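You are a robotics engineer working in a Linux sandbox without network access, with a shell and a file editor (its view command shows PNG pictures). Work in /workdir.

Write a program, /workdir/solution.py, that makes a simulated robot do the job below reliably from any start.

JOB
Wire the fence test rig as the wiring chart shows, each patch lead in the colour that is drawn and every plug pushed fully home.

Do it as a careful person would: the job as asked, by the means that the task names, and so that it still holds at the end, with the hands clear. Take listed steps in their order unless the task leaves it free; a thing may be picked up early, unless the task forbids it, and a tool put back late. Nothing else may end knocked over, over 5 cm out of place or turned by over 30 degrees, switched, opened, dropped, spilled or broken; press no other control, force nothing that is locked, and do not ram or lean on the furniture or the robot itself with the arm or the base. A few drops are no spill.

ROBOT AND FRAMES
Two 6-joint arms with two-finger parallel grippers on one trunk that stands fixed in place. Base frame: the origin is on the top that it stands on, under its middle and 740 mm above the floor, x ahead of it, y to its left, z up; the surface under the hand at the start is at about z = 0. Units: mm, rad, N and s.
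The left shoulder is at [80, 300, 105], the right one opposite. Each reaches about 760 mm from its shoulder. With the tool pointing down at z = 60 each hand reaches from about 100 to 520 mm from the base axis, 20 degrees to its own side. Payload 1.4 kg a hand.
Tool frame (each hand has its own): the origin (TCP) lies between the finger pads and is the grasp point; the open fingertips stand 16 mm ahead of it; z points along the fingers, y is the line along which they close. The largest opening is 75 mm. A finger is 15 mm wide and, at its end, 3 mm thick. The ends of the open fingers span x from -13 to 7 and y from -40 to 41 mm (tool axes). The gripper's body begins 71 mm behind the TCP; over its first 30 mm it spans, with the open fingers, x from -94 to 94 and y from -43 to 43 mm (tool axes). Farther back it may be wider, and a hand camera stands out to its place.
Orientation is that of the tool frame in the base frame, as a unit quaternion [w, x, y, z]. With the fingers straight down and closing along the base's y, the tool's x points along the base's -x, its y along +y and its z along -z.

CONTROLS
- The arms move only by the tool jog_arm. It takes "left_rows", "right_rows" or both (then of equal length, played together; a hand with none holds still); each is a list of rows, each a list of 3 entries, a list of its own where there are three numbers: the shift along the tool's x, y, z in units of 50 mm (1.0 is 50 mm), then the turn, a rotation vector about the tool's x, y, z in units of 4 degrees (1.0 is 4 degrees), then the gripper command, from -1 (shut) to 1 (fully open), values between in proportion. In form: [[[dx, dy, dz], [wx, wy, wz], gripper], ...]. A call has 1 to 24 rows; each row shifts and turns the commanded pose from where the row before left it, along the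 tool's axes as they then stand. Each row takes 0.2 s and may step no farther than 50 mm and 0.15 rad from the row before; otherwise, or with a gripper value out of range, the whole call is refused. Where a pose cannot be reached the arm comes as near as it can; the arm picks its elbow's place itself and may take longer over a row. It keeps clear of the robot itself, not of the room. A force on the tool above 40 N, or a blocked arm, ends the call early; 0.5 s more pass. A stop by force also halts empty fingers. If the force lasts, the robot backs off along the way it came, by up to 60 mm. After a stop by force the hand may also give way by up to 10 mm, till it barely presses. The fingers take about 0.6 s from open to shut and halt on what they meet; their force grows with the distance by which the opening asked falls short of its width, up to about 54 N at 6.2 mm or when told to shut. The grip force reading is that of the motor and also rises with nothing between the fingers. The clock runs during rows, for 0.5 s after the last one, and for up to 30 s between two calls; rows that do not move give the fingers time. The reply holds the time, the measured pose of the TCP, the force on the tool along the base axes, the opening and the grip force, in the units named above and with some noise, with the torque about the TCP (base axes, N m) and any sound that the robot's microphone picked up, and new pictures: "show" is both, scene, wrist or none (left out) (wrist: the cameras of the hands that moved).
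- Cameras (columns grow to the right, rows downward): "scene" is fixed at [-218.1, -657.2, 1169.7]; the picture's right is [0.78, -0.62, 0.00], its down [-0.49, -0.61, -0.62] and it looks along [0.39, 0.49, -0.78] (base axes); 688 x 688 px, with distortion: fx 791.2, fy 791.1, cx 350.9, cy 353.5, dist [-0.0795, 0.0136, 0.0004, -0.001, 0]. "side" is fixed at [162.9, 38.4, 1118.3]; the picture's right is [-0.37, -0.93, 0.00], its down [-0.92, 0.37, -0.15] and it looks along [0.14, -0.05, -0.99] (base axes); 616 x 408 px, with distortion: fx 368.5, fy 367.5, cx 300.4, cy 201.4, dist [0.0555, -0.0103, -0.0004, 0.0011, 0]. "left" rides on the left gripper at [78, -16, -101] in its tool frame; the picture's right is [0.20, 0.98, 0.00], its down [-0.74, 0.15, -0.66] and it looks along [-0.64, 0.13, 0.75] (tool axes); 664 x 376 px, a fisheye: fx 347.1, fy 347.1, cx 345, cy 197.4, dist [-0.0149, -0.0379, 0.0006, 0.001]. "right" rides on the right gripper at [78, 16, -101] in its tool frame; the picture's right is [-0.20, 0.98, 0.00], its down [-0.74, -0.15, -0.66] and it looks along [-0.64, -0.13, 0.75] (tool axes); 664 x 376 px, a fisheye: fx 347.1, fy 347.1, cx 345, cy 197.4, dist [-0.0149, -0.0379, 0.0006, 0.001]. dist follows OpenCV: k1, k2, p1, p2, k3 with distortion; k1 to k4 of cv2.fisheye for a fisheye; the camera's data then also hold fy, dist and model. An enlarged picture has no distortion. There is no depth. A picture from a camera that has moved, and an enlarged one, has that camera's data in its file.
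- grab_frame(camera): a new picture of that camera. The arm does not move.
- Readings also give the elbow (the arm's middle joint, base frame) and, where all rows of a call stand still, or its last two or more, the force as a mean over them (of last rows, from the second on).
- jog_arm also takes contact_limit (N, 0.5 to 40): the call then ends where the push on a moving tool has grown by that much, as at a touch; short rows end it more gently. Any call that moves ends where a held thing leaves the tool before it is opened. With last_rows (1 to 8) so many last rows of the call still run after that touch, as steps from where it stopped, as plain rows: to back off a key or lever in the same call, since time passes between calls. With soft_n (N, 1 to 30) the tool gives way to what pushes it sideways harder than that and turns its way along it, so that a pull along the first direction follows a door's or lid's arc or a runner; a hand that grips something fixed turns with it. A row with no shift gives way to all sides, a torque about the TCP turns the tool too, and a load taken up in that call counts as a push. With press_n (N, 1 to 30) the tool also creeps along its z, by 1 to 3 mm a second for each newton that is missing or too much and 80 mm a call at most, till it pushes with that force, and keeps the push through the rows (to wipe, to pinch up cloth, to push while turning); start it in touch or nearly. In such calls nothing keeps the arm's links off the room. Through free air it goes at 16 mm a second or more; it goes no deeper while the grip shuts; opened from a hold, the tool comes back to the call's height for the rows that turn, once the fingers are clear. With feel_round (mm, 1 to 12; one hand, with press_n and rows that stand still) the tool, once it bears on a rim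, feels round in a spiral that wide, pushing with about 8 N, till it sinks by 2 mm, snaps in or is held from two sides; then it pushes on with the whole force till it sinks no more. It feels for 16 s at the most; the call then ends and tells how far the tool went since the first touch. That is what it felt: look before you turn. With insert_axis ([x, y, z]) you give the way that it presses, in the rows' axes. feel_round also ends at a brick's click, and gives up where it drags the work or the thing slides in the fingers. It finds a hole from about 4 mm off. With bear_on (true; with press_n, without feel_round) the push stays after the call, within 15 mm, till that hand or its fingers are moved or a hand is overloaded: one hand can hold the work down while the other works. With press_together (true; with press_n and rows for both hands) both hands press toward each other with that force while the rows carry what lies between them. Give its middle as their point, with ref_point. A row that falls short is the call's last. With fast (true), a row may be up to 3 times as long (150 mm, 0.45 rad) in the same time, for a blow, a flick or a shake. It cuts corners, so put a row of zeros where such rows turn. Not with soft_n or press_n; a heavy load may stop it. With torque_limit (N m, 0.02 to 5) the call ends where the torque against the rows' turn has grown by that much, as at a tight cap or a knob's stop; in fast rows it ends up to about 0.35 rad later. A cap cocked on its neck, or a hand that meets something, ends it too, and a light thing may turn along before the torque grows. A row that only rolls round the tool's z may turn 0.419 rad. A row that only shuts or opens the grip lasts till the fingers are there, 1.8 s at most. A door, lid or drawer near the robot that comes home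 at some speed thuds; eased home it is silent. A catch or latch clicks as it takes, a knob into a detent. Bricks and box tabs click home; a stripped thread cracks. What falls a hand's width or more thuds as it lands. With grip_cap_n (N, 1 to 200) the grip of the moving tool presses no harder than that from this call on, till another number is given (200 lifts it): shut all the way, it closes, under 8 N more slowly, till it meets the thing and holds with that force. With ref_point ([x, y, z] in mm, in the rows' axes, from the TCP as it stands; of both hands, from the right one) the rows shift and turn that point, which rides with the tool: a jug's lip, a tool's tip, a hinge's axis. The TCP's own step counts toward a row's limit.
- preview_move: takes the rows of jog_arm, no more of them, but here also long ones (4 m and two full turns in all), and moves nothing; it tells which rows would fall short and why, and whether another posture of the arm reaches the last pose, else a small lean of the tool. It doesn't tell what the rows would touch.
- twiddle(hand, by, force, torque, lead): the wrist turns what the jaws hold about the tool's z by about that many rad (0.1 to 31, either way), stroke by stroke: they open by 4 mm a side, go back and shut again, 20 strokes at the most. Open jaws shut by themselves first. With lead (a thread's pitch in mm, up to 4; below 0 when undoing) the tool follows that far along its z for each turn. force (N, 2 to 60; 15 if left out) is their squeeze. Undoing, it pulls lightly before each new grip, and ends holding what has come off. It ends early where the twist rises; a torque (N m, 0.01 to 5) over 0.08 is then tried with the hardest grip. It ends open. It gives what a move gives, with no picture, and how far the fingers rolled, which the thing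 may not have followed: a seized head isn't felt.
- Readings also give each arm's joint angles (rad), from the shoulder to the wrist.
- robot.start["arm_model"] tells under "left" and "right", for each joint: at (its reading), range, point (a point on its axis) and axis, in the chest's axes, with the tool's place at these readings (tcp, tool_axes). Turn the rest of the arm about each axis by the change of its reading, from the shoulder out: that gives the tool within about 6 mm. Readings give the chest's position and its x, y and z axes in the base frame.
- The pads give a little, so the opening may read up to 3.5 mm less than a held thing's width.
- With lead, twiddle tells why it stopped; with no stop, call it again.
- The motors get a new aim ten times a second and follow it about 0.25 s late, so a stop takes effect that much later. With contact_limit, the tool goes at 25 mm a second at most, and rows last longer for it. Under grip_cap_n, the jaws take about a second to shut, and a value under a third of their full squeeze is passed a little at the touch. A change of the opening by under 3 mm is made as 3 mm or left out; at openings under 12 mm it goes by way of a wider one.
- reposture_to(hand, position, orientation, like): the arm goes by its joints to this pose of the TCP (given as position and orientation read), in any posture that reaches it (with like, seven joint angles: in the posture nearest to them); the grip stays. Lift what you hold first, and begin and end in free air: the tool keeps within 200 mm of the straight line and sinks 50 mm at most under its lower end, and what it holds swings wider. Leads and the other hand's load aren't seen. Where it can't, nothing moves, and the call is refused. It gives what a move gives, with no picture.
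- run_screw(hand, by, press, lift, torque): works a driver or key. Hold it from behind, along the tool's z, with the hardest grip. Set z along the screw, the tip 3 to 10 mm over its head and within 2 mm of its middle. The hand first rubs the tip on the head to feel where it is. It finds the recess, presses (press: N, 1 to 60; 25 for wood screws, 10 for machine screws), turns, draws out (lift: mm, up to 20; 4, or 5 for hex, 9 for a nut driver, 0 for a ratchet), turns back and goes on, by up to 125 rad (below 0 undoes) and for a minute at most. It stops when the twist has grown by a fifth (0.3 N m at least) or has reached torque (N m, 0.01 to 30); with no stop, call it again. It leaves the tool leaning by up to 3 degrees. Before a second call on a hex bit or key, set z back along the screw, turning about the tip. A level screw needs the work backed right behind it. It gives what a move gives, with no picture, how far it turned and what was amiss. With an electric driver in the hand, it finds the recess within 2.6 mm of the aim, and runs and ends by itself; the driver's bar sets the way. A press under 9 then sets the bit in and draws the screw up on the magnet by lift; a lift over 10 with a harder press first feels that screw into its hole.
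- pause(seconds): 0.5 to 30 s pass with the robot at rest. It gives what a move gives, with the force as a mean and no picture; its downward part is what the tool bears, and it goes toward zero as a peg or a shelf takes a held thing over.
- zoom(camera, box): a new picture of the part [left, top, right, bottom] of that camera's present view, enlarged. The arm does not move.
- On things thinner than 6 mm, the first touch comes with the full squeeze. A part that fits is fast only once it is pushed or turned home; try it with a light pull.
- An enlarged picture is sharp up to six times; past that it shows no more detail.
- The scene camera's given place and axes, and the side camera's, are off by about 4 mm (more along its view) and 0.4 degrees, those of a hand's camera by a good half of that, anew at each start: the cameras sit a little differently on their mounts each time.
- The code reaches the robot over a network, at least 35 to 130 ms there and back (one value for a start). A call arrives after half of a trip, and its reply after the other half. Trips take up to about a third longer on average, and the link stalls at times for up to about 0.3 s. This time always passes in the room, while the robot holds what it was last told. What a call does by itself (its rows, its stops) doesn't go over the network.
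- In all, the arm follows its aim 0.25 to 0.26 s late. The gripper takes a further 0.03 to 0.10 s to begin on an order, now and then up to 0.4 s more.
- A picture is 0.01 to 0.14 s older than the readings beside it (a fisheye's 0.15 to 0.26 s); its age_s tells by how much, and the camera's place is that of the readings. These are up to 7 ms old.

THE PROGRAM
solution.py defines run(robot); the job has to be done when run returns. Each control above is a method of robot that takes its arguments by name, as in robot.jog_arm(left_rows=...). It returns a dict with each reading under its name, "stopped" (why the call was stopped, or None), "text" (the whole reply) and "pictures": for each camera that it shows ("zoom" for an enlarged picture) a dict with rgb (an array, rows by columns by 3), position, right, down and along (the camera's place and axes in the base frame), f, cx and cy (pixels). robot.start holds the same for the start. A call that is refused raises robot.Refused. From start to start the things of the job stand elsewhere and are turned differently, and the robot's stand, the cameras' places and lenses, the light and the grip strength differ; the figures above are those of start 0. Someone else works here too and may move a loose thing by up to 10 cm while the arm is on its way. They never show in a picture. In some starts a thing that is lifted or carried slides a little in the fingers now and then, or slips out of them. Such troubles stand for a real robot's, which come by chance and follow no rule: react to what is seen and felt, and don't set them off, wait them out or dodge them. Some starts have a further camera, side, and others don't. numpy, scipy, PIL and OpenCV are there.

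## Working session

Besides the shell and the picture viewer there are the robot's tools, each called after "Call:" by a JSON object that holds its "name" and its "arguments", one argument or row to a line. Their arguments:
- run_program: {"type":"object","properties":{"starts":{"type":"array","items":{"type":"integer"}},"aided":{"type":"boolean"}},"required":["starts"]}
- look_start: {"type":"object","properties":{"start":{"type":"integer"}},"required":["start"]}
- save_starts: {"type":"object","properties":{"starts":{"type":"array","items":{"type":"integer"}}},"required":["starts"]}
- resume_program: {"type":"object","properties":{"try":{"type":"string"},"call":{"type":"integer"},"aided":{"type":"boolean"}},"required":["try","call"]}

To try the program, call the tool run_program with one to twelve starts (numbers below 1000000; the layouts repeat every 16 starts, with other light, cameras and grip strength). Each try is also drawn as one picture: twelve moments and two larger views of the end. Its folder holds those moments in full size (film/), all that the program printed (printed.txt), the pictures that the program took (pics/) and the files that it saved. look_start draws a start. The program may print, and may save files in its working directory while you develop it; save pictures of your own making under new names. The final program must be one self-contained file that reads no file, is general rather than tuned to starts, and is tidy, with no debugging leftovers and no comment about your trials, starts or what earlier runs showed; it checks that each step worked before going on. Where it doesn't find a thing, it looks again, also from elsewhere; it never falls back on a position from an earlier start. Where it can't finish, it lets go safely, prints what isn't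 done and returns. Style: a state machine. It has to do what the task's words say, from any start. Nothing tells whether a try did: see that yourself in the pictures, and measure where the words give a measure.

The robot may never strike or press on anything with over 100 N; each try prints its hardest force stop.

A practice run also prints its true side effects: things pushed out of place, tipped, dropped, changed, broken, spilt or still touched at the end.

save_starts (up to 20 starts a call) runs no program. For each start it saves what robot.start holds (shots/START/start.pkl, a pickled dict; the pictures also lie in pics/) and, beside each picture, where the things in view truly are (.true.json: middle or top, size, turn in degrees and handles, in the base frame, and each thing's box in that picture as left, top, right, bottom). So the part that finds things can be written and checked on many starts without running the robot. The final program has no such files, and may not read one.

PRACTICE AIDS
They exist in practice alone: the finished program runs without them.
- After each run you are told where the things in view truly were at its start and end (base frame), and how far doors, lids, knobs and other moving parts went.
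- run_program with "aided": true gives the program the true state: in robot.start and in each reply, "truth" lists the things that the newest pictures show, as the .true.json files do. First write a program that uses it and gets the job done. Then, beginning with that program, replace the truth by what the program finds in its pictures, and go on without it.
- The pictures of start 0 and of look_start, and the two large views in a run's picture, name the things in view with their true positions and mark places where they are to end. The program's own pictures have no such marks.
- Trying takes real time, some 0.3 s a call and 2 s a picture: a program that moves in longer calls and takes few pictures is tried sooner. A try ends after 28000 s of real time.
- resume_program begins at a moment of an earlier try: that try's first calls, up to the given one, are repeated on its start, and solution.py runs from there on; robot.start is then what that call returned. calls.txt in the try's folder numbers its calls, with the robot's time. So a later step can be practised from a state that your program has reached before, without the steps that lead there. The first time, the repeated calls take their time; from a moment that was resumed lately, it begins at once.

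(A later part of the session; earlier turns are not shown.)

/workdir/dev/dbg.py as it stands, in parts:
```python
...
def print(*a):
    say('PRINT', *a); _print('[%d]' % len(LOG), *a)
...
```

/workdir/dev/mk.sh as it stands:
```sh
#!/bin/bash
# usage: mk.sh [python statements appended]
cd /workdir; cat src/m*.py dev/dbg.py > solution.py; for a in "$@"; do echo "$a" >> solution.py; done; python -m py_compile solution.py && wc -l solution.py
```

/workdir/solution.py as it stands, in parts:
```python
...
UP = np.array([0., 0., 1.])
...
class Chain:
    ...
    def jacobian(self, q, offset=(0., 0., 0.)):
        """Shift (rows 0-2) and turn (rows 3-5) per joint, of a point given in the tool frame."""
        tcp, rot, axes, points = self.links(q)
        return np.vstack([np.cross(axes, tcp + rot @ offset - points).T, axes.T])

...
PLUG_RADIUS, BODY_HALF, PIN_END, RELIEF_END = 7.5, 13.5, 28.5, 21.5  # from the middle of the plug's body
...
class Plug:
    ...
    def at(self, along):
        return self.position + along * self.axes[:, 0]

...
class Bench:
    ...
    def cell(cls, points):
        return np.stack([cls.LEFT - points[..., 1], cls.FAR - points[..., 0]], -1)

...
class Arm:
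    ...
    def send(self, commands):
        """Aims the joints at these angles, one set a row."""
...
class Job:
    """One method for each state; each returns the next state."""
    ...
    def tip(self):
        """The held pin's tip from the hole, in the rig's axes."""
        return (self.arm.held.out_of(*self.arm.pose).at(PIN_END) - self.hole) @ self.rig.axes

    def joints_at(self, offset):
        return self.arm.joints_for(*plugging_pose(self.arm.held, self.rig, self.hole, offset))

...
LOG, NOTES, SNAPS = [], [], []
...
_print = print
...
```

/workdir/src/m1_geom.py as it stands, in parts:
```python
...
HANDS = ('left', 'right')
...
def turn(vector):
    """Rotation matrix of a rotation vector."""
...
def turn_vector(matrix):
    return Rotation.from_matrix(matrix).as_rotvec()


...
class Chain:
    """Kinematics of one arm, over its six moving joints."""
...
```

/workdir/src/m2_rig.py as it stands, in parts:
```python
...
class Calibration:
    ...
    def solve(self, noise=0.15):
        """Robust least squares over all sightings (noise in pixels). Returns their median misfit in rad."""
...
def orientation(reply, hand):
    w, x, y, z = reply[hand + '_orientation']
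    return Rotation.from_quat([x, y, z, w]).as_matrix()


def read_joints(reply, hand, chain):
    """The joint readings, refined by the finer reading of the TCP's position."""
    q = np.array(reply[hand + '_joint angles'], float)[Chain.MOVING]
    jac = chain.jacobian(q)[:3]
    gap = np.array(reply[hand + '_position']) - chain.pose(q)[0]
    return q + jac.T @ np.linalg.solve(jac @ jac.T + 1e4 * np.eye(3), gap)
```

```bash
cd /workdir; cat runs/015_start7/notes.txt | cut -c1-250; cat runs/015_start11/notes.txt
```

```text
[48]    left [ 0.3  0.2  0.1  2.3  0.5 -2.5] [ 0.1 -0.1  0.2] [-1.5 -2.2 -1.1] [-0.1  0.1 -0.2] [-3.5]
[48]    right [ 0.8  0.8 -0.4  2.6  0.7 -2. ] [-0.  -0.1  0.3] [-3.3  0.   2.1] [ 0.4  0.1 -0.1] [-2.8]
[48] calibrate -> SURVEY t=90 cpu=13.5 calls=48 [414.8 413.1   0. ] tips 4 posts 98 sightings [12, 10, 6, 7, 8, 4, 6, 8, 9, 11, 7, 5, 5, 5, 5, 6, 6]
[83] PRINT survey: no clear way for the left arm
[83] recover -> SURVEY t=177 cpu=0.1 calls=0 
[120] survey -> CHOOSE t=269 cpu=14.2 calls=37 
[120] choose -> INSPECT t=269 cpu=2.3 calls=0 MOVE 1: right black end 1 u=419 hd=-15 -> ENERGISER - 
[123]   settle err [-1.  -0.4 -0.7] bias [-1.2 -3.8  3.8 -4.9 -1.2 -1.3] fric [ 2.8 11.3  7.9  8.5  6.1  4.2]
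[124]   fit 0.89 black [352.1  -4.1   8.7] moved [-7.1  0.1  1.8] [-3.5 -0.7  3.6] in hand [  4.8   0.9 -34.3]
[124] inspect -> GRASP t=279 cpu=0.5 calls=4 
[125]   slide err [ 0.6 -1.  -0.1] [ 0.1  0.1 -0.1] tipz 20.3
[126]   slide err [ 0.5 -1.1  1.5] [ 0.1 -0.2 -0.1] tipz 2.9
[127]   grip 0.0 13.6 54.3
[127] grasp -> AIM t=284 cpu=0.0 calls=3 
[130]   settle err [-0.9 -1.2 -0.7] bias [ 0.7 -0.7 -0.9 -2.6 -0.4 -1.1] fric [ 2.2 10.8  8.   6.9  6.   2.5]
[131]   fit 0.88 black [373.9 -59.2  35.7] moved [-1.6 -0.1  1.4] [-6.6  0.4  0. ] in hand [ 8.6 -0.1 -9.9]
[131]   ring [-0.   1.2  0. ]
[131] aim -> SEEK t=291 cpu=1.1 calls=4 tip [-12.5  -2.6   0.4]
[134]   push 9.0 [12.1 -2.7  1.9] [-9.95, -2.27, -2.87]
[134] seek -> PRESS t=300 cpu=0.1 calls=3 tip [12.1 -2.7  1.9]
[135]   push 15.0 [14.6 -3.5  2.7] [-14.54, -0.96, -3.06]
[136]   push 19.0 [15.7 -4.5  3.3] [-17.92, -1.06, -4.16]
[137] heard snap
[137]   push 23.0 [20.6 -4.9  4. ] [-21.03, -1.81, -2.93]
[138]   push 0.0 [15.3 -0.9  0.8] [-0.88, -0.94, -0.96]
[138] press -> RELEASE t=306 cpu=0.0 calls=4 
[139]   grip 24.0 23.6 0.1
[140]   fit 0.88 black [401.  -57.2  35.6] moved [-0.7  0.1  0.2] [0.2 0.2 0.1] in hand [ 8.   0.1 -9.8]
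[141]   slide err [-0.  -0.2  0.2] [-0.3 -0.   0.2] tipz 59.6
[141] release -> SURVEY t=309 cpu=0.5 calls=3 
[151] PRINT survey: no clear way for the right arm
[151] recover -> SURVEY t=326 cpu=0.1 calls=0 
[184] PRINT survey: no clear way for the left arm
[184] recover -> SURVEY t=407 cpu=0.1 calls=0 
[216] survey -> CHOOSE t=486 cpu=10.9 calls=32 
[216] choose -> INSPECT t=486 cpu=1.9 calls=0 MOVE 2: left black end 0 u=370 hd=16 -> OUT - 
[220]   settle err [-1.1  1.5 -0.6] bias [-1.4 -1.9 -1.6  0.7 -2.6  1.3] fric [ 4.1 14.4 10.7 10.3  7.3  6.6]
[221]   fit 0.91 black [364.9  40.4   8.7] moved [-6.  -0.8  1.8] [-5.5 -0.2 -0.1] in hand [  5.6  -2.8 -34.4]
[221] inspect -> GRASP t=501 cpu=0.8 calls=5 
[222]   slide err [-0.6  1.  -3.1] [0.2 0.1 0.3] tipz 17.3
[223]   slide err [0.2 0.4 1.3] [ 0.2  0.2 -0.1] tipz 2.7
[224]   grip 0.0 13.6 54.1
[224] grasp -> AIM t=505 cpu=0.0 calls=3 
[227]   settle err [-0.8  0.4  0.7] bias [-1.8 -0.6  0.9 -4.2 -1.   0.2] fric [ 3.2 14.6 11.2  9.   4.8  6.6]
[228]   fit 0.87 black [375.8  21.9  36.3] moved [0.3 0.5 0.7] [-3.7  0.3 -0.4] in hand [ 11.    0.5 -10.4]
[228]   ring [ 0.  -0.6  0.5]
[228] aim -> SEEK t=513 cpu=1.2 calls=4 tip [-10.5   1.3   0.7]
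[231]   push 9.0 [12.8  3.3  2.1] [-10.75, 1.7, -2.17]
[231] seek -> PRESS t=521 cpu=0.1 calls=3 tip [12.8  3.3  2.1]
[232]   push 15.0 [15.3  4.3  2.7] [-14.88, 1.59, -2.74]
[233]   push 19.0 [17.   4.9  3.4] [-18.22, 2.56, -3.49]
[234] heard snap
[234]   push 23.0 [21.6  5.6  4.2] [-20.08, 1.25, -4.68]
[235]   push 0.0 [15.7  0.9  1.1] [0.35, 0.18, -2.1]
[235] press -> RELEASE t=528 cpu=0.0 calls=4 
[236]   grip 24.0 23.6 0.0
[237]   fit 0.91 black [402.2  21.3  36.1] moved [ 0.1  0.2 -0.3] [ 0.4 -0.  -0.3] in hand [12.4  0.8 -9.9]
[238]   slide err [ 0.  -1.1  2.6] [-0.2  0.  -0.1] tipz 63.4
[238] release -> SURVEY t=530 cpu=0.5 calls=3 
[251] PRINT Not wired: SOLAR + to PV + (red); SOLAR - to PV - (black); BATTERY + to BAT + (red); BATTERY - to BAT - (black); OUT + to ENERGISER + (red); ENERGISER EARTH to METER EARTH (green); ENERGISER FENCE to METER FENCE (yellow)
[251] finish -> DONE t=557 cpu=0.1 calls=1 
[251] real 756 s
[13] PRINT The rig was not found.
[13]    left [0. 0. 0. 0. 0. 0.] [0. 0. 0.] [0. 0. 0.] [0. 0. 0.] [0.]
[13]    right [0. 0. 0. 0. 0. 0.] [0. 0. 0.] [0. 0. 0.] [0. 0. 0.] [0.]
[13] calibrate -> FINISH t=20 cpu=0.9 calls=13 [0. 0. 0.] tips 0 posts 0 sightings []
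[14] PRINT Not wired: SOLAR + to PV + (red); SOLAR - to PV - (black); BATTERY + to BAT + (red); BATTERY - to BAT - (black); OUT + to ENERGISER + (red); OUT - to ENERGISER - (black); ENERGISER EARTH to METER EARTH (green); ENERGISER FENCE to METER FENCE (yellow)
[14] finish -> DONE t=25 cpu=0.2 calls=1 
[14] real 28 s
```

View /workdir/runs/015_start7/top_end.jpg

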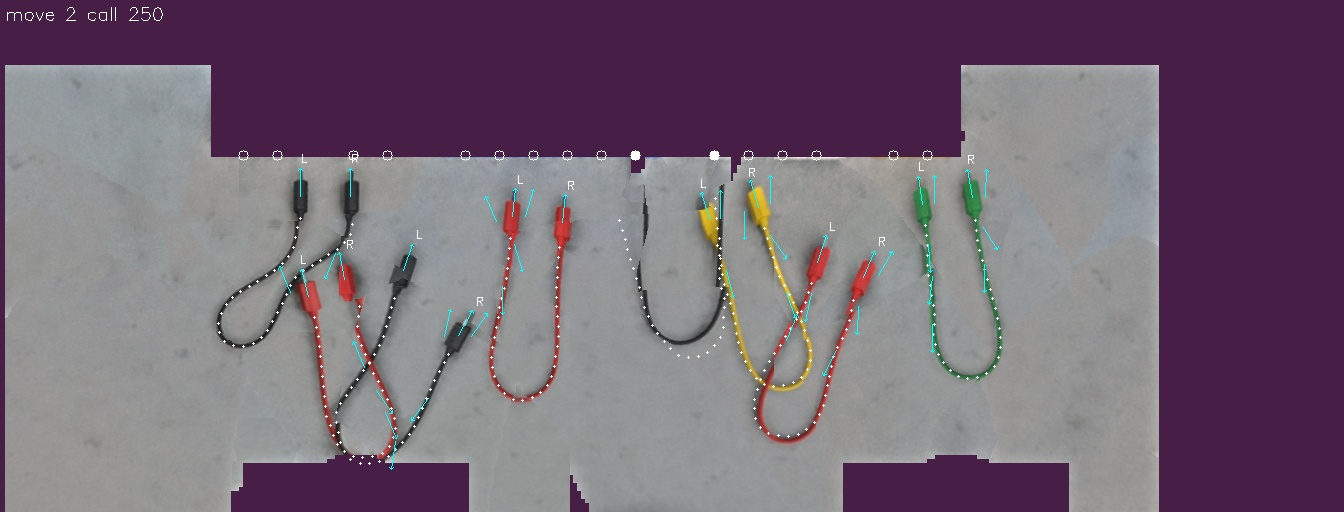

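```bash
cd /workdir; cat runs/015_start3/notes.txt | cut -c1-200 | grep -v "slide\|grip\|ring" | head -90; ls runs/015_start11/pics
```

```text
[48]    left [-1.1 -0.1 -0.2 -0.7 -0.4  1. ] [ 0.3 -0.   0.1] [ 2.8  0.2 -3.2] [-0.1  0.2 -0.1] [-4.6]
[48]    right [ 0.9  0.2 -0.5 -3.  -0.7 -4.4] [ 0.2 -0.   0.1] [-0.9 -1.2  1. ] [ 0.2  0.  -0. ] [-3.6]
[48] calibrate -> SURVEY t=88 cpu=14.8 calls=48 [477.9 368.4   1. ] tips 4 posts 86 sightings [10, 11, 6, 6, 6, 9, 4, 7, 6, 7, 12, 9, 8, 3, 6, 10, 5, 3, 6, 4]
[90] survey -> CHOOSE t=187 cpu=16.2 calls=42 
[90] choose -> INSPECT t=187 cpu=3.3 calls=0 MOVE 1: right green end 0 u=655 hd=34 -> ENERGISER EARTH 
[93]   settle err [-1.6  1.1 -2.9] bias [-2.6 -0.8 -4.9  6.2  0.6 -1.1] fric [3.1 8.2 7.6 7.6 6.6 5. ]
[94]   fit 0.93 green [ 342.4 -285.6    8.5] moved [2.4 2.  1.6] [-3.4 -0.2 -0.4] in hand [ 14.3  -0.1 -32.3]
[94] inspect -> GRASP t=199 cpu=0.6 calls=4 
[97] grasp -> AIM t=204 cpu=0.0 calls=3 
[100]   settle err [-0.8  0.2 -1.1] bias [-3.7 -8.   0.3 -1.8 -0.5 -2.7] fric [ 2.6 10.4  8.9  7.8  6.4  5.7]
[101]   fit 0.89 green [ 448.  -170.9   34.7] moved [0.2 0.1 0.9] [-3.   0.3  0.6] in hand [10.8  0.1 -9.8]
[101] aim -> SEEK t=212 cpu=1.6 calls=4 tip [-10.7  -0.2  -0.9]
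[104]   push 9.0 [11.   0.1  1.4] [-11.67, -1.15, -2.54]
[104] seek -> PRESS t=221 cpu=0.1 calls=3 tip [11.   0.1  1.4]
[105]   push 15.0 [13.2  0.6  2.3] [-14.96, -1.03, -2.94]
[106] STOP stopped in row 4 (right hand): the arm was blocked; the commanded pose is now the measured one []
[106]   push 19.0 [ 8.2 -0.   0.3] [-18.52, -0.35, -3.63]
[107]   push 0.0 [ 8.7 -0.2  0.1] [-5.81, -0.59, 1.29]
[108]   push 0.0 [0.4 1.3 3.6] [2.53, 0.5, -0.63]
[108] press -> AIM t=229 cpu=0.1 calls=4 
[111]   settle err [ 6.5 -0.1  3.2] bias [ 0.5 -7.8 -4.9 34.9 -8.  -9.4] fric [ 2.4 10.6  7.   4.9  5.8  5.6]
[112]   fit 0.93 green [ 456.1 -170.7   38.6] moved [ 0.7 -0.1 -0.2] [-0.4 -0.2 -0.2] in hand [ 11.6   0.  -10. ]
[112] aim -> SEEK t=234 cpu=0.4 calls=4 tip [-2.5 -1.4  4.6]
[115]   push 9.0 [11.8 -0.3  1.7] [-11.24, -1.53, -3.39]
[115] seek -> PRESS t=242 cpu=0.1 calls=3 tip [11.8 -0.3  1.7]
[116]   push 15.0 [13.3 -0.3  2.6] [-14.85, -0.94, -6.45]
[117] STOP stopped in row 4 (right hand): the arm was blocked; the commanded pose is now the measured one []
[117]   push 19.0 [ 8.9 -0.7  0.6] [-16.91, -0.06, -3.85]
[118]   push 0.0 [ 9.  -0.5  0.3] [-3.83, -1.13, -0.51]
[119]   push 0.0 [-4.2  2.4  2.7] [3.04, 0.76, -0.61]
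[119] press -> AIM t=250 cpu=0.0 calls=4 
[122]   settle err [-0.  -0.1 -0.1] bias [  2.1  -5.9  -8.5  39.8  -6.4 -10.5] fric [ 1.8 10.1  6.3  4.   4.8  3.6]
[123]   fit 0.89 green [ 448.4 -170.1   35. ] moved [-0.2  0.   0.1] [ 0.3  0.1 -0.1] in hand [11.4  0.  -9.9]
[123] aim -> SEEK t=255 cpu=0.4 calls=4 tip [-10.2  -0.6   0. ]
[126]   push 9.0 [11.7 -0.6  1.6] [-11.15, -0.96, -2.06]
[126] seek -> PRESS t=263 cpu=0.1 calls=3 tip [11.7 -0.6  1.6]
[127]   push 15.0 [13.7 -0.6  2.7] [-15.81, -1.27, -4.0]
[128] STOP stopped in row 4 (right hand): the arm was blocked; the commanded pose is now the measured one []
[128]   push 19.0 [ 8.3 -0.6  0.5] [-17.41, -1.12, -5.08]
[129]   push 0.0 [ 8.5 -0.7  0.3] [-4.72, -0.91, 0.2]
[130]   push 0.0 [-5.4  2.2  2.1] [2.68, 0.1, -0.53]
[130] press -> AIM t=271 cpu=0.0 calls=4 
[133]   settle err [-0.2 -0.6  0.3] bias [ 2.5 -6.1 -7.4 36.4 -8.  -6.9] fric [ 1.6 10.6  6.2  4.   4.2  4.2]
[134]   fit 0.91 green [ 448.1 -170.2   35.4] moved [-0.3  0.   0.1] [-0.1  0.1  0. ] in hand [11.   0.1 -9.8]
[134] aim -> SEEK t=276 cpu=0.4 calls=4 tip [-10.6  -0.9   0.4]
[137]   push 9.0 [11.4 -0.9  1.6] [-10.7, -1.22, -3.19]
[137] seek -> PRESS t=284 cpu=0.1 calls=3 tip [11.4 -0.9  1.6]
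[138]   push 15.0 [13.4 -0.9  2.8] [-15.62, -0.96, -3.6]
[139] STOP stopped in row 4 (right hand): the arm was blocked; the commanded pose is now the measured one []
[139]   push 19.0 [ 8.  -1.1  0.6] [-17.33, -0.62, -4.23]
[140]   push 0.0 [ 8.1 -0.4  0.3] [-4.77, -1.63, -0.2]
[141]   push 0.0 [-4.   1.8  2.5] [2.74, 1.15, -0.3]
[141] press -> AIM t=292 cpu=0.0 calls=4 
[144]   settle err [-0.4  1.  -1.3] bias [ -0.3  -8.1  -9.5  40.5 -11.  -11.6] fric [ 1.6 10.9  8.   6.   4.3  4.9]
[145]   fit 0.91 green [ 448.3 -168.2   33.7] moved [ 0.1 -0.  -0. ] [-0.1 -0.   0.1] in hand [11.1  0.1 -9.8]
[145] aim -> SEEK t=297 cpu=0.4 calls=4 tip [-10.3   1.4  -1.2]
[148]   push 9.0 [11.1 -0.6  1.9] [-10.35, -0.91, -4.13]
[148] seek -> PRESS t=306 cpu=0.1 calls=3 tip [11.1 -0.6  1.9]
[149]   push 15.0 [13.4 -0.7  2.7] [-15.35, -0.83, -4.25]
[150] STOP stopped in row 4 (right hand): the arm was blocked; the commanded pose is now the measured one []
[150]   push 19.0 [ 8.3 -0.9  0.4] [-17.17, -0.5, -4.96]
[151]   push 0.0 [ 8.7 -1.   0.6] [-3.89, -0.75, -0.27]
[152]   push 0.0 [-6.2  1.5  2.5] [3.09, 0.75, -0.05]
[152] press -> AIM t=313 cpu=0.0 calls=4 
[155]   settle err [ 0.6 -0.2  0.6] bias [ -0.2  -7.2  -8.   39.3 -11.8  -4.6] fric [1.6 8.2 4.  4.  3.2 3.9]
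[156]   fit 0.89 green [ 449.2 -169.8   35.4] moved [ 0.1 -0.  -0.1] [-0.2  0.2 -0.2] in hand [11.2  0.  -9.9]
[156] aim -> SEEK t=318 cpu=0.4 calls=4 tip [-9.4 -1.1  0.2]
[159]   push 9.0 [11.4 -1.6  1.4] [-11.61, -1.84, -3.29]
[159] seek -> PRESS t=327 cpu=0.1 calls=3 tip [11.4 -1.6  1.4]
[160]   push 15.0 [13.2 -1.4  2.4] [-12.45, -0.34, -4.85]
[161] STOP stopped in row 4 (right hand): the arm was blocked; the commanded pose is now the measured one []
[161]   push 19.0 [ 7.8 -1.6  0.3] [-15.92, -0.84, -4.86]
[162]   push 0.0 [ 8.1 -1.7  0.2] [-4.47, -1.05, 0.72]
[163]   push 0.0 [-4.7  1.9  2.6] [2.7, 0.19, -0.37]
[163] press -> AIM t=334 cpu=0.0 calls=4 
[163] aim -> LAY_DOWN t=334 cpu=0.0 calls=0 tip [-4.7  1.9  2.6]
[167] lay_down -> SURVEY t=341 cpu=1.0 calls=4 
[191] survey -> CHOOSE t=391 cpu=8.3 calls=24 
[191] choose -> INSPECT t=391 cpu=1.9 calls=0 MOVE 2: right green end 1 u=696 hd=-42 -> METER EARTH 
[194]   settle err [-1.3  2.7 -1.7] bias [ -3.5  -3.4 -16.   42.2  -1.7 -16.7] fric [2.  7.9 3.8 4.  3.4 4.9]
[195]   fit 0.92 green [ 394.9 -328.     7.5] moved [-2.5 -0.1  0.6] [ 4.3 -0.6  0.8] in hand [ 11.5  -1.6 -34.5]
[195] inspect -> GRASP t=403 cpu=0.5 calls=4 
[198] grasp -> AIM t=408 cpu=0.0 calls=3 
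[201]   settle err [ 0.4 -0.2  0.9] bias [ -2.2  -0.3 -19.8  50.2  -0.2 -19.6] fric [1.8 8.9 4.4 4.  3.2 4.6]
[202]   fit 0.86 green [ 451.8 -316.3   37. ] moved [0.2 0.1 0.9] [4.4 0.2 0.6] in hand [10.1  0.1 -9.5]
[202] aim -> SEEK t=416 cpu=1.2 calls=4 tip [-9.3 -0.4  2.5]
[205]   push 9.0 [12.2  0.6  1.8] [-11.5, 0.36, -3.3]
[205] seek -> PRESS t=424 cpu=0.1 calls=3 tip [12.2  0.6  1.8]
[206]   push 15.0 [14.4  1.   2.8] [-16.48, 0.43, -4.22]
[207] STOP stopped in row 4 (right hand): the arm was blocked; the commanded pose is now the measured one []
000_left.json
000_left.png
000_right.json
000_right.png
000_scene.json
000_scene.png
000_side.json
000_side.png
004_left.json
004_left.png
006_left.json
006_left.png
009_left.json
009_left.png
011_left.json
011_left.png
014_left.json
014_left.png
016_left.json
016_left.png
```

```bash
cd /workdir; cat > dev/u.py <<'E'
exec(open('/workdir/dev/t.py').read())
def load(run): return pickle.load(open('/workdir/runs/%s/log.pkl'%run,'rb'))
def aims(start,L):
    """yield index, name, kw, reply, aim dict (as integrated, rebased on reply pose at stops)"""
    A={h:(np.array(start[h+'_position'],float),orientation(start,h)) for h in HANDS}
    for i,(n,kw,r) in enumerate(L):
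        if n=='jog_arm':
            for h in HANDS:
                p,R=A[h]
                for s,w,g in kw.get(h+'_rows',[]):
                    p=p+R@(np.array(s)*50); R=R@turn(np.radians(np.array(w)*4))
                A[h]=(p,R)
        yield i+1,n,kw,r,dict(A)
        if r.get('stopped'):
            for h in HANDS:
                if h+'_rows' in kw: A[h]=(np.array(r[h+'_position'],float),orientation(r,h))
E
cat > dev/g1.py <<'E'
exec(open('/workdir/dev/u.py').read())
for run,rng,h in (('015_start0',range(122,131),'left'),('015_start7',list(range(133,139))+list(range(230,236)),None),('015_start3',range(103,109),'right')):
    st,L=load(run); prev=None
    for i,n,kw,r,A in aims(st,L):
        if i in rng and n=='jog_arm':
            hh=h or [k[:-5] for k in kw if k.endswith('_rows')][0]
            ch=Chain(st,hh); q=read_joints(r,hh,ch); qa=ch.solve(*A[hh],q)[0]
            print(run,i,'dp',A[hh][0]-r[hh+'_position'],'|%.1f|'%np.linalg.norm(A[hh][0]-r[hh+'_position']),'dR',np.degrees(turn_vector(A[hh][1]@orientation(r,hh).T)),'dq',(qa-q)*1000,'q',q, r['stopped'] and 'STOP')
st,L=load('015_start0'); print(L[124][2]['text']); print(L[124][1])
E
python dev/g1.py
```

```text
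015_start0 122 dp [11.76  1.94 12.13] |17.0| dR [ 0.08 -3.29 -0.33] dq [ -8.03 -11.17 -10.7  -37.07 -10.7   -7.8 ] q [-0.05 -0.13  2.42  0.14  1.54 -0.03] None
015_start0 123 dp [50.27  1.4  46.19] |68.3| dR [  0.41 -13.76  -0.2 ] dq [   0.02   -5.33  -43.21 -190.56   -5.76    2.25] q [-0.05 -0.1   2.4   0.13  1.54 -0.03] None
015_start0 124 dp [76.64  1.52 82.62] |112.7| dR [  0.75 -22.68  -0.36] dq [   1.67  -12.85  -67.25 -317.06   -8.77    2.24] q [-0.05 -0.1   2.4   0.13  1.53 -0.04] None
015_start0 125 dp [ 97.58   1.96 111.23] |148.0| dR [  1.   -30.49  -0.69] dq [   0.69  -14.5   -78.5  -440.29  -14.15    0.18] q [-0.05 -0.1   2.39  0.16  1.54 -0.03] STOP
015_start0 126 dp [6.63 1.02 0.79] |6.8| dR [-0.07 -0.57  0.28] dq [ -1.79  19.01 -14.76 -14.71   1.03   2.17] q [-0.05 -0.1   2.39  0.15  1.54 -0.03] None
015_start0 127 dp [-8.9   0.63 -1.85] |9.1| dR [-0.15  2.05  0.12] dq [ -3.58 -12.49  -1.44  48.76  -0.66  -1.75] q [-0.05 -0.17  2.47  0.11  1.53 -0.03] None
015_start0 128 dp [-6.5  -0.13  1.01] |6.6| dR [-0.3   1.62  0.25] dq [ -1.19 -11.43 -11.99  52.97   0.27   6.07] q [-0.04 -0.18  2.47  0.12  1.55 -0.03] None
015_start0 129 dp [-6.75  1.82 -1.35] |7.1| dR [-0.24  1.25  0.13] dq [-10.91 -11.99   2.93  31.22  -9.6   -4.27] q [-0.04 -0.18  2.47  0.11  1.54 -0.03] None
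015_start0 130 dp [-5.24  0.03  0.29] |5.3| dR [-0.12  1.87  0.33] dq [  0.07  -2.81 -16.76  51.65   2.67   3.97] q [-0.04 -0.17  2.47  0.12  1.54 -0.03] None
015_start7 133 dp [7.83 4.83 2.54] |9.5| dR [ 0.46 -1.26 -0.8 ] dq [  0.68  17.79 -20.89 -17.33  15.08   6.55] q [0.76 0.21 2.01 0.32 2.04 0.68] None
015_start7 134 dp [41.05  5.97 33.18] |53.1| dR [ 4.04 -9.11 -3.94] dq [ -28.93    3.66  -46.87 -124.04   64.83   -4.71] q [0.75 0.22 2.   0.31 2.04 0.67] None
015_start7 135 dp [63.77  5.39 57.92] |86.3| dR [  6.82 -15.42  -7.13] dq [ -42.98   -2.41  -61.08 -218.74  120.05   -1.56] q [0.74 0.22 2.   0.3  2.04 0.67] None
015_start7 136 dp [78.04  3.9  75.36] |108.6| dR [  8.68 -19.66  -9.33] dq [ -53.09   -4.68  -71.99 -283.5   154.65   -3.16] q [0.74 0.22 2.   0.3  2.04 0.67] None
015_start7 137 dp [87.23  0.6  93.74] |128.0| dR [ 10.13 -23.21 -11.61] dq [ -57.97  -12.14  -82.32 -331.6   190.66   -1.2 ] q [0.73 0.23 1.99 0.29 2.04 0.67] None
015_start7 138 dp [0.77 1.19 0.79] |1.6| dR [-0.27  0.59  0.41] dq [ -1.13   8.77 -19.64  19.72  -6.41  -6.36] q [0.74 0.23 1.98 0.31 2.02 0.66] None
015_start7 230 dp [6.38 1.24 6.33] |9.1| dR [-1.04 -1.32  0.28] dq [-11.3  -13.67   6.54 -26.57   2.54  -8.02] q [0.84 0.31 1.88 0.39 2.08 0.77] None
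015_start7 231 dp [40.92 -2.24 31.3 ] |51.6| dR [-3.8  -8.61  4.35] dq [ -36.14   -1.85  -39.48 -114.98   72.31   -6.6 ] q [0.83 0.32 1.86 0.39 2.08 0.76] None
015_start7 232 dp [64.15 -0.62 54.08] |83.9| dR [ -6.69 -14.81   7.85] dq [ -52.7    -7.49  -51.28 -205.45  134.14   -1.1 ] q [0.82 0.32 1.85 0.39 2.08 0.75] None
015_start7 233 dp [78.29  2.21 70.09] |105.1| dR [ -8.37 -18.74  10.29] dq [ -63.97  -10.83  -59.17 -266.13  174.3    -2.94] q [0.82 0.33 1.85 0.39 2.08 0.75] None
015_start7 234 dp [88.38  6.28 86.85] |124.1| dR [ -9.61 -22.31  12.72] dq [ -71.39  -16.68  -68.65 -312.51  212.65   -0.74] q [0.81 0.33 1.85 0.37 2.09 0.75] None
015_start7 235 dp [0.64 1.26 1.08] |1.8| dR [-0.18  0.38 -0.23] dq [ -6.56  -3.32  -1.75   4.16 -11.08  -6.83] q [0.82 0.34 1.83 0.41 2.06 0.75] None
015_start3 103 dp [10.61  1.72  7.63] |13.2| dR [ 0.28 -2.15 -0.8 ] dq [ -0.29   5.51 -22.19 -17.67  14.18   5.19] q [0.37 0.19 2.08 0.25 1.83 0.38] None
015_start3 104 dp [51.25  5.98 45.63] |68.9| dR [  3.22 -12.87  -1.76] dq [ -17.36   -8.69  -52.97 -171.05   27.42   -6.27] q [0.37 0.21 2.05 0.26 1.83 0.38] None
015_start3 105 dp [78.04  7.1  79.37] |111.5| dR [  5.42 -21.6   -3.4 ] dq [ -24.04  -18.11  -70.93 -298.5    56.12   -5.16] q [0.36 0.21 2.04 0.26 1.83 0.38] None
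015_start3 106 dp [ 99.95   8.02 105.47] |145.5| dR [  7.49 -28.97  -5.33] dq [ -30.15  -19.45  -82.27 -415.98   80.11    3.85] q [0.36 0.21 2.04 0.29 1.82 0.37] STOP
015_start3 107 dp [7.52 0.62 3.17] |8.2| dR [ 0.42 -0.85 -0.13] dq [ -6.52  11.12 -20.98  -6.21  -4.7   -4.41] q [0.36 0.21 2.03 0.3  1.82 0.37] None
015_start3 108 dp [-9.19 -1.12  1.51] |9.4| dR [-0.78  1.63  0.33] dq [  7.78 -15.73  -3.44  51.84   4.39  -0.  ] q [0.37 0.16 2.11 0.22 1.83 0.38] None
time: 261.4
left_position: [395.9, 311.7, 38.8]
left_orientation: [0.34, -0.001, 0.94, -0.003]
left_contact_force: [-0.1, -0.6, 0.4]
left_mean force: [-17.62, 0.17, -3.95]
left_torque: [-0.01, 0.14, 0.02]
left_gripper_width: 13.5
left_grip_force: 53.9
left_joint angles: [-0.047, -0.105, 0.0, 2.393, 0.161, 1.536, -0.033]
left_elbow: [52.1, 300.2, 368.1]
right_position: [216.7, -448.0, 135.7]
right_orientation: [0.05, 0.367, 0.929, -0.024]
right_contact_force: [-0.2, 0.5, -0.1]
right_mean force: [0.18, 0.37, 0.05]
right_torque: [-0.01, 0.0, -0.03]
right_gripper_width: 0.0
right_grip_force: 40.0
right_joint angles: [-0.75, -0.148, 0.0, 1.906, 1.274, 1.58, 0.002]
right_elbow: [45.9, -287.0, 366.0]
left joints allow a turn about the tool's z of: [2.094, -2.094]
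chest position: [0.1, 0.1, 105.0]
chest axes: [[1.0, 0.0, 0.0], [0.0, 1.0, 0.0], [0.0, 0.0, 1.0]]
stops so far: 1
stopped in row 4 (left hand): the arm was blocked; the commanded pose is now the measured one
{'left_rows': [[[-0.3104048567267324, 0.0026112336188505044, 0.02966648180579644], [0.003174243270655454, -0.782376575430659, 0.03927245995145596], -1.0], [[-0.3109385927013144, 0.002732474980678757, 0.03172081664931575], [0.0032510514572987345, -0.7822583176541533, 0.04024872133925794], -1.0], [[0.0, 0.0, 0.0], [0.0, 0.0, 0.0], -1.0], [[0.0, 0.0, 0.0], [0.0, 0.0, 0.0], -1.0]]}
```

```bash
cd /workdir; cat dev/e12.py; grep -n "def " dev/base.py; grep -rn "blocked" runs/0{09,10,11,12,13,14}_start0/printed.txt | cut -c1-250 | head; ls runs/013_start0 runs/014_start0
```

```text
D = np.array([4, 11, 7, 10, 8, 6.]) / 1000
def run(robot):
    robot.start = robot.pause(seconds=0.5)
    b = Bot(robot); b.grip['left'] = -1
    b.cmd['left'] = (np.array([386.27, 56.18, 43.04]), Rv(np.radians([0.01, -0.11, 0.21])) @ b.pose('left')[1])
    def look(tag):
        r = b.zoom('right', [360, 180, 430, 250], tag)
        return [(t['centre'], t['yaw'], t['tilt']) for t in r['truth'] if t['name'] == 'black plug'][-1]
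    try:
        p0, R0 = b.pose('left'); a = JArm(b, 'left', ST0); tt = R0.T @ [38, 0, -9]; hole = p0 + R0 @ tt + [2.1, 2.2, -0.5]
        def tip():
            p, R = b.pose('left'); return p + R @ tt - hole
        def Q(d): return a.k.ik(hole + d - R0 @ tt, R0, a.q())[0]
        def FF(q, F):
            p, R, J, _ = a.k.fk(q, True); f = np.array([F, 0, 0.])
            return (J[:3].T @ f / 1000 + J[3:].T @ np.cross(R @ tt / 1000, f)) / KP
        def path(pts, Fs, q_prev):
            out = []
            for d, F in zip(pts, Fs):
                q = Q(d); out.append(q + bias + D * np.tanh((q - q_prev) / 0.0004) + FF(q, F)); q_prev = q
            return out
        c = np.zeros(3); qa = Q(c + [-5, 0, 0]); bias = np.zeros(6); F = 2.
        for it in range(3):
            a.send([qa + bias + D * 1.2 * (-1) ** (k + it) * (2.0 - 1.2 * k / 7) for k in range(8)] + [qa + bias]); e = a.q() - qa; bias -= e * (0.8 if it == 0 else 0.4); print('settle', tip(), e * 1000, bias * 1000)
        pts = [c + [-2, 0, 0], c + [0, 0, 0], c + [1, 0, 0]] + [c + [1, 0, 0] + (0.7 + 2.8 * k / 20) * np.array([0, np.cos(k * 0.9), np.sin(k * 0.9)]) for k in range(21)]
        r = a.send(path(pts, [0, 0, F / 2] + [F] * 21, qa)); t2 = tip(); print('spiral', t2, look('in'))
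        q = Q([10, t2[1], t2[2]])
        for f in (4, 8, 12, 15, 18, 21, 24, 27, 30):
            r = a.ramp(q + bias + FF(q, f), 2, hold=2)
            print(f, tip(), np.degrees(rv(b.pose('left')[1] @ R0.T)), r['left_mean force'], r.get('heard'), look('push'))
            if r.get('heard'): break
        if r['stopped']: a.qc = a.q()
        b.zoom('left', [290, 95, 410, 215], 'own')
        q = Q([15, t2[1], t2[2]])
        r = a.ramp(q + bias, 6, hold=2); print('relax', tip(), np.degrees(rv(b.pose('left')[1] @ R0.T)), r['left_mean force'], look('relax'))
        b.zoom('left', [290, 95, 410, 215], 'own')
        q = Q([10, t2[1], t2[2]])
        r = a.ramp(q + bias + FF(q, -3), 3, hold=2); print('pull', tip(), r['left_mean force'], look('pull'))
        q = Q([15, t2[1], t2[2]]); a.ramp(q + bias, 3)
        r = a.send([a.qc] * 2, g=-0.35); print('open', tip(), r['left_gripper_width'], look('open'))
        b.zoom('left', [290, 95, 410, 215], 'own')
        r = a.ramp(Q([5, 0, 30]), 3); print('up', tip(), look('up'))
        b.zoom('left', [260, 95, 440, 275], 'own')
        r = a.ramp(Q([-30, 0, 80]), 3); b.grab('left', 'own')
    finally:
        b.save()
6:def quat_R(q):
8:def R_quat(R):
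10:def rv(R): return Rot.from_matrix(R).as_rotvec()
11:def Rv(v): return Rot.from_rotvec(v).as_matrix()
13:def tool_R(yaw=0., tilt=0., roll=0.):
18:    def __init__(s, robot):
21:    def pose(s, h):
23:    def keep(s, tag, rep):
26:    def rows(s, h, p, R, g, n):
31:    def move(s, step=30., hold=0, tag='', show='none', **kw):
45:    def grab(s, cam, tag=''):
47:    def zoom(s, cam, box, tag=''):
49:    def save(s):
52:def project(c, P):
65:def axis_R(a, t):
70:    def __init__(s, start, h):
75:    def fk(s, q, jac=False):
84:    def ik(s, p, R, q=None):
94:def goto(b, h, p, R, g=None, **kw):
100:    def __init__(s, b, h, start):
102:    def q(s):
105:    def send(s, qs, g=None, **kw):
113:    def ramp(s, q, n, hold=0, **kw):
runs/009_start0/printed.txt:16:STOP stopped in row 5 (left hand): the arm was blocked; the commanded pose is now the measured one
runs/009_start0/printed.txt:25:stopped in row 5 (left hand): the arm was blocked; the commanded pose is now the measured one
runs/013_start0:
calls.txt
film
film.png
log.pkl
pics
printed.txt
solution.py

runs/014_start0:
calls.txt
film
film.png
log.pkl
pics
printed.txt
solution.py
```

```bash
cd /workdir; cat dev/base.py | sed -n 1,114p; for r in 011 012 013; do echo == $r; head -c 3000 runs/${r}_start0/printed.txt; done
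```

```text
import math, pickle, time
import numpy as np, cv2
from scipy.spatial.transform import Rotation as Rot
np.set_printoptions(precision=2, suppress=True, linewidth=170)

def quat_R(q):
    return Rot.from_quat([q[1], q[2], q[3], q[0]]).as_matrix()
def R_quat(R):
    q = Rot.from_matrix(R).as_quat(); return [float(q[3]), float(q[0]), float(q[1]), float(q[2])]
def rv(R): return Rot.from_matrix(R).as_rotvec()
def Rv(v): return Rot.from_rotvec(v).as_matrix()
DOWN = np.diag([-1., 1., -1.])
def tool_R(yaw=0., tilt=0., roll=0.):
    "yaw about base z; tilt>0: fingers point forward; degrees"
    return Rv([0, 0, math.radians(yaw)]) @ Rv([math.radians(roll),0,0]) @ Rv([0, -math.radians(tilt), 0]) @ DOWN

class Bot:
    def __init__(s, robot):
        s.r = robot; s.last = robot.start; s.grip = {'left': 1., 'right': 1.}; s.log = []
        s.cmd = {h: s.pose(h) for h in ('left', 'right')}
    def pose(s, h):
        return np.array(s.last[h + '_position'], float), quat_R(s.last[h + '_orientation'])
    def keep(s, tag, rep):
        if 'left_position' in rep: s.last = rep
        s.log.append((tag, rep)); return rep
    def rows(s, h, p, R, g, n):
        p0, R0 = s.cmd[h]; w = rv(R0.T @ R) / n; out = []; Rk = R0
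        for k in range(n):
            out.append([list(map(float, Rk.T @ (p - p0) / n / 50)), list(map(float, np.degrees(w) / 4)), float(g)]); Rk = Rk @ Rv(w)
        return out
    def move(s, step=30., hold=0, tag='', show='none', **kw):
        tg = {h: kw.pop(h) for h in ('left', 'right') if h in kw}; n = 1
        for h, t in tg.items():
            p0, R0 = s.cmd[h]
            n = max(n, math.ceil(np.linalg.norm(np.array(t[0]) - p0) / step), math.ceil(np.linalg.norm(rv(R0.T @ t[1])) / 0.12))
        n = min(n, 24 - hold); a = {}
        for h, t in tg.items():
            if len(t) > 2: s.grip[h] = t[2]
            a[h + '_rows'] = s.rows(h, np.array(t[0], float), t[1], s.grip[h], n) + [[[0, 0, 0], [0, 0, 0], s.grip[h]]] * hold
        rep = s.keep(tag, s.r.jog_arm(show=show, **a, **kw))
        for h, t in tg.items():
            s.cmd[h] = (np.array(t[0], float), t[1]); p, R = s.pose(h)
            print(tag, h, 't', rep['time'], 'cmd', np.array(t[0]), 'err', p - t[0], 'rot', np.degrees(rv(R @ t[1].T)), 'F', rep[h + '_contact_force'], 'w', rep[h + '_gripper_width'], rep[h+'_grip_force'], rep['stopped'])
        return rep
    def grab(s, cam, tag=''):
        return s.keep(tag, s.r.grab_frame(camera=cam))
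    def zoom(s, cam, box, tag=''):
        return s.keep(tag, s.r.zoom(camera=cam, box=[float(b) for b in box]))
    def save(s):
        pickle.dump(s.log, open('log.pkl', 'wb'))

def project(c, P):
    P = np.atleast_2d(np.asarray(P, float)) - c['position']
    x, y, z = P @ c['right'], P @ c['down'], P @ c['along']
    d = c.get('dist')
    if d is None or c.get('model') is None: u, v = x / z, y / z
    elif c['model'] == 'fisheye':
        r = np.hypot(x, y) + 1e-12; t = np.arctan2(r, z); t2 = t * t
        td = t * (1 + t2 * (d[0] + t2 * (d[1] + t2 * (d[2] + t2 * d[3])))); u, v = x / r * td, y / r * td
    else:
        a, b = x / z, y / z; r2 = a * a + b * b; k = 1 + r2 * (d[0] + r2 * (d[1] + r2 * d[4]))
        u = a * k + 2 * d[2] * a * b + d[3] * (r2 + 2 * a * a); v = b * k + d[2] * (r2 + 2 * b * b) + 2 * d[3] * a * b
    return np.stack([c['f'] * u + c['cx'], c.get('fy', c['f']) * v + c['cy']], 1)

def axis_R(a, t):
    K = np.array([[0, -a[2], a[1]], [a[2], 0, -a[0]], [-a[1], a[0], 0]])
    return np.eye(3) + math.sin(t) * K + (1 - math.cos(t)) * K @ K
class Kin:
    J = [0, 1, 3, 4, 5, 6]
    def __init__(s, start, h):
        m = start['arm_model'][h]; o = np.array([0, 0, 105.])
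        s.at = np.array(m['at'])[s.J]; s.lim = np.array(m['range'])[s.J]
        s.pt = np.array(m['point'])[s.J] + o; ax = np.array(m['axis'])[s.J]; s.ax = ax / np.linalg.norm(ax, axis=1)[:, None]
        s.p0 = np.array(m['tcp']) + o; s.R0 = Rot.from_matrix(np.array(m['tool_axes']).T).as_matrix()
    def fk(s, q, jac=False):
        R = np.eye(3); t = np.zeros(3); A = []; P = []
        for i in range(6):
            A.append(R @ s.ax[i]); P.append(R @ s.pt[i] + t)
            Ri = axis_R(s.ax[i], q[i] - s.at[i]); t = t + R @ (s.pt[i] - Ri @ s.pt[i]); R = R @ Ri
        p = R @ s.p0 + t; Rt = R @ s.R0
        if not jac: return p, Rt
        A = np.array(A); P = np.array(P)
        return p, Rt, np.vstack([np.cross(A, p - P).T, A.T]), P
    def ik(s, p, R, q=None):
        q = np.array(s.at if q is None else q, float); W = np.array([1, 1, 1, 200, 200, 200.])
        for it in range(40):
            pc, Rc, Jm, _ = s.fk(q, True); e = np.r_[p - pc, rv(R @ Rc.T)] * W
            if np.linalg.norm(e) < 0.02: break
            Jw = Jm * W[:, None]; d = np.linalg.solve(Jw.T @ Jw + 25 * np.eye(6), Jw.T @ e)
            q = q + d * min(1, 0.4 / np.abs(d).max())
        mar = min((q - s.lim[:, 0]).min(), (s.lim[:, 1] - q).min())
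        return q, (mar if np.linalg.norm(e) < 0.5 else -9)

def goto(b, h, p, R, g=None, **kw):
    b.cmd[h] = b.pose(h) if kw.pop('sync', False) else b.cmd[h]
    return b.move(**{h: (p, R) if g is None else (p, R, g)}, **kw)

KP = np.array([80, 80, 80, 10, 10, 10.])
class JArm:
    def __init__(s, b, h, start):
        s.b = b; s.h = h; s.k = Kin(start, h); s.qc = s.k.ik(*b.cmd[h], s.q())[0]
    def q(s):
        q = np.array(s.b.last[s.h + '_joint angles'])[Kin.J]; p, R, J, _ = s.k.fk(q, True); A = J[:3]
        return q + A.T @ np.linalg.solve(A @ A.T + 1e4 * np.eye(3), np.array(s.b.last[s.h + '_position']) - p)
    def send(s, qs, g=None, **kw):
        if g is not None: s.b.grip[s.h] = g
        p0, R0 = s.k.fk(s.qc); rows = []
        for q in qs:
            p, R = s.k.fk(q); rows.append([list(map(float, R0.T @ (p - p0) / 50)), list(map(float, np.degrees(rv(R0.T @ R)) / 4)), float(s.b.grip[s.h])]); p0, R0 = p, R
        r = s.b.keep('j', s.b.r.jog_arm(**{s.h + '_rows': rows}, show='none', **kw)); s.qc = np.array(qs[-1]); s.b.cmd[s.h] = (p0, R0)
        if r['stopped']: print('STOP', r['stopped'])
        return r
    def ramp(s, q, n, hold=0, **kw):
        return s.send([s.qc + (q - s.qc) * (k + 1) / n for k in range(n)] + [q] * hold, **kw)
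== 011
(0, 0) pre [-6.38  1.89 -0.74] end [ 2.76  0.53 -0.18] [ 0.09  0.87 -0.57] [-2.6, 1.6, 0.0] None ([403.0, 56.0, 35.0], -91.0, 89)
(1.5, 0) pre [-5.14  1.19  0.03] end [ 2.97  0.68 -0.01] [ 0.19  0.77 -0.54] [-2.8, 1.3, -1.3] None ([403.0, 56.0, 35.0], -91.0, 90)
(-1.5, 0) pre [-6.34 -0.22 -0.37] end [ 2.7   0.47 -0.12] [ 0.41  1.24 -0.46] [-4.1, 3.6, -0.1] None ([402.0, 56.0, 35.0], -91.0, 89)
(0, 1.5) pre [-5.22 -0.92  0.9 ] end [ 0.18  1.64 -1.99] [ 0.56  1.34 -0.53] [-2.3, 0.6, -0.1] None ([400.0, 57.0, 33.0], -91.0, 89)
(0, -1.5) pre [-4.12 -1.5  -0.8 ] end [ 0.2   1.61 -4.32] [ 0.52  1.23 -0.42] [-1.6, -0.1, 1.0] None ([400.0, 58.0, 31.0], -91.0, 89)
(2.5, 0) pre [-4.06  2.74 -1.67] end [-0.01  4.65 -4.62] [ 0.56  1.85 -0.52] [-3.4, 4.3, -1.1] None ([400.0, 60.0, 31.0], -91.0, 88)
(-2.5, 0) pre [-5.54 -2.72 -1.57] end [ 0.27  0.07 -4.9 ] [ 0.81  1.96 -0.55] [-0.6, -0.9, -0.4] None ([400.0, 56.0, 30.0], -91.0, 88)
(0, 2.5) pre [-6.16  0.29  1.64] end [2.46 0.47 0.02] [ 0.48  0.87 -0.31] [-3.2, 2.7, -0.4] None ([402.0, 56.0, 35.0], -91.0, 89)
(0, -2.5) pre [-4.54 -0.93 -2.27] end [ 2.34  0.51 -0.57] [ 0.18  0.4  -0.18] [-2.1, 1.8, 1.6] None ([403.0, 56.0, 35.0], -91.0, 90)
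(2.5, 2.5) pre [-4.5   1.11  5.4 ] end [-0.47  4.77 -2.96] [ 0.81  1.6  -0.55] [-3.0, 3.3, -1.0] None ([400.0, 61.0, 33.0], -91.0, 89)
(-2.5, -2.5) pre [-5.66 -1.24 -4.27] end [ 0.21 -2.33 -8.33] [ 0.81  1.71 -0.55] [-0.2, -2.8, 0.0] None ([400.0, 53.0, 27.0], -91.0, 89)
== 012
(0, 0) pre [-4.74  0.76  0.33] spiral [3.59 0.26 0.18] push [8.89 0.44 0.68] [-0.41 -0.58  0.46] [-7.4, 1.1, -2.5] None
    back [-7.88 -1.74 -0.53]
(2, 0) pre [-4.36  3.1  -1.07] spiral [3.89 0.59 0.28] push [6.12 0.66 0.77] [-0.11 -0.11 -0.04] [-8.2, 1.2, -1.2] None
    back [-10.38  -1.    -3.34]
(-2, 0) pre [-4.74 -0.8   0.63] spiral [3.76 0.5  0.14] push [7.26 0.53 0.74] [-0.48 -0.36  0.31] [-6.3, 1.7, -4.3] None
    back [-7.9  -1.74 -1.7 ]
(0, 2) pre [-3.32  0.15 -0.1 ] spiral [3.43 0.68 0.24] push [6.23 0.46 0.84] [-0.04 -0.22  0.11] [-9.2, 2.3, -1.4] None
    back [-9.48 -0.89 -3.24]
(0, -2) pre [-5.46  1.21 -4.86] spiral [ 0.46  0.49 -5.37] push [ 1.86  0.76 -5.17] [0.36 0.25 0.01] [-11.4, 1.5, 0.7] None
    back [-10.24  -0.22  -8.78]
(2.2, 2.2) pre [-4.94  2.7   2.03] spiral [3.57 0.54 0.11] push [5.85 0.68 0.61] [-0.25 -0.32  0.03] [-8.2, 1.5, -1.9] None
    back [-10.62  -0.85  -3.18]
(-2.2, -2.2) pre [-2.74 -1.48 -4.67] spiral [ 0.44 -3.22 -7.94] push [ 1.64 -3.13 -8.17] [ 0.08  0.4  -0.21] [-10.2, 2.9, -0.6] None
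    back [-10.8   -5.07 -11.21]
(-2.2, 2.2) pre [-2.66 -1.62 -1.27] spiral [3.36 0.49 0.34] push [6.29 0.44 0.68] [-0.01 -0.58  0.36] [-8.4, 1.1, -1.1] None
    back [-8.71 -1.39 -2.13]
(2.2, -2.2) pre [-4.    1.55 -5.61] spiral [ 0.52  1.45 -6.94] push [ 1.66  1.57 -6.67] [ 0.08  0.26 -0.21] [-10.6, 1.5, 1.7] None
    back [-11.72   1.08 -12.08]
(4, 0) pre [-3.32  4.76 -1.1 ] spiral [ 0.36  3.87 -4.87] push [ 1.84  3.97 -5.07] [ 0.08  0.4  -0.21] [-10.5, 1.6, 0.8] None
    back [-10.92   3.98 -10.11]
(0, 4) pre [-4.32 -0.54  2.9 ] spiral [3.03 0.3  0.14] push [8.73 0.28 0.55] [-0.37 -0.83  0.35] [-6.7, 1.0, -0.2] None
    back [-8.37 -1.41 -2.46]
== 013
settle [-4.38 -0.26  1.67] [-2.45 -3.71 -1.07 -0.37 -4.75 -2.01] [1.96 2.97 0.86 0.3  3.8  1.61]
settle [-8.    1.15 -3.11] [ 3.89  4.24  0.6  11.75  2.4   4.95] [ 0.41  1.27  0.62 -4.4   2.84 -0.37]
settle [-3.9 -1.3 -0.3] [ 0.13  5.42 -4.91 -2.3  -0.99 -1.97] [ 0.36 -0.9   2.58 -3.48  3.24  0.42]
spiral [ 3.47  0.25 -0.09] ([403.0, 56.0, 35.0], -90.0, 91)
4 [ 5.68 -0.05  0.  ] [ 0.29  0.15 -0.14] [-8.62, 2.54, 0.14] None ([405.0, 56.0, 35.0], -91.0, 90)
8 [9.63 0.37 0.44] [ 0.03 -0.22  0.25] [-8.72, 0.78, -0.9] None ([408.0, 56.0, 35.0], -91.0, 90)
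12 [11.17  0.36  1.11] [-0.16 -0.47  0.43] [-11.19, 0.61, -2.04] None ([409.0, 56.0, 35.0], -91.0, 90)
15 [12.51  0.5   1.48] [-0.12 -0.73  0.32] [-14.25, 0.43, -0.94] None ([409.0, 56.0, 35.0], -91.0, 90)
18 [17.41  0.71  1.56] [-0.56 -1.45  0.89] [-16.06, 0.97, -2.49] snap ([414.0, 56.0, 35.0], -91.0, 91)
relax [13.83 -0.26 -0.26] [ 0.11 -0.22  0.04] [-1.69, 1.06, -1.39] ([414.0, 56.0, 35.0], -91.0, 90)
pull [11.82 -2.21 -0.53] [5.47, -2.45, -0.24] ([414.0, 56.0, 35.0], -90.0, 91)
open [14.13  0.34 -0.36] 24.6 ([414.0, 56.0, 35.0], -90.0, 90)
up [ 4.3   0.94 21.99] ([414.0, 56.0, 35.0], -90.0, 90)
```

```bash
cd /workdir; sed -n 118,128p runs/015_start0/calls.txt | cut -c1-200; head -3 runs/015_start0/calls.txt | cut -c1-200
cat > dev/x1.py <<'E'

def pulse(s, force, up, hold, down, fz=0., rest=1):
    arm = s.arm; q = s.joints_at(np.r_[12., s.line]); start = arm.chain.solve(*arm.aim, arm.joints)[0]
    jac = arm.chain.jacobian(q, arm.held.at(PIN_END))[:3]
    K = np.array([80., 80., 80., 11.5, 11.5, 11.5]) * 1000
    peak = q + arm.bias + jac.T @ (s.rig.axes[:, 0] * force - UP * fz) / K
    end = q + arm.bias + jac.T @ (s.rig.axes[:, 0] * 4) / K
    cmds = [start + (peak - start) * (k + 1) / up for k in range(up)] + [peak] * hold + [peak + (end - peak) * (k + 1) / down for k in range(down)] + [end if down else peak] * rest
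    ok = arm.send(cmds); r = s.cell.reply
    _print(force, (up, hold, down), fz, 'dq', (peak - q) * 1000, 'ok', ok, r['stopped'] and r['stopped'][:40], 'heard', r.get('heard'), 'tip', s.tip(), r.get('left_mean force'), 'rows', len(LOG[-1][1]['left_rows']))
    return ok
def press(s):
    pulse(s, 17, 3, 1, 3)
    pulse(s, 21, 4, 1, 4)
    pulse(s, 25, 4, 1, 4)
    pulse(s, 29, 5, 1, 5)
    pulse(s, 25, 4, 3, 4)
    pulse(s, 25, 4, 6, 4)
    pulse(s, 25, 4, 0, 0, 9., 2)
    pulse(s, 2, 4, 0, 0, 0, 2)
    for f in (15, 17, 18, 19, 20, 21, 22):
        if not pulse(s, f, 2, 0, 0, 0, 3): break
    raise SystemError
Job.press = press
E
dev/mk.sh "REPLAY=('015_start0',123)"; cat dev/x1.py >> solution.py
```

```text
118 247.7 s jog_arm
119 249.5 s jog_arm
120 249.6 s zoom
121 251.4 s jog_arm
122 256.8 s jog_arm
123 258.2 s jog_arm
124 259.5 s jog_arm
125 261.4 s jog_arm
126 263.4 s jog_arm
127 265.4 s jog_arm
128 266.5 s jog_arm
1 2.7 s jog_arm
2 5.6 s jog_arm
3 5.6 s grab_frame
1743 solution.py
```

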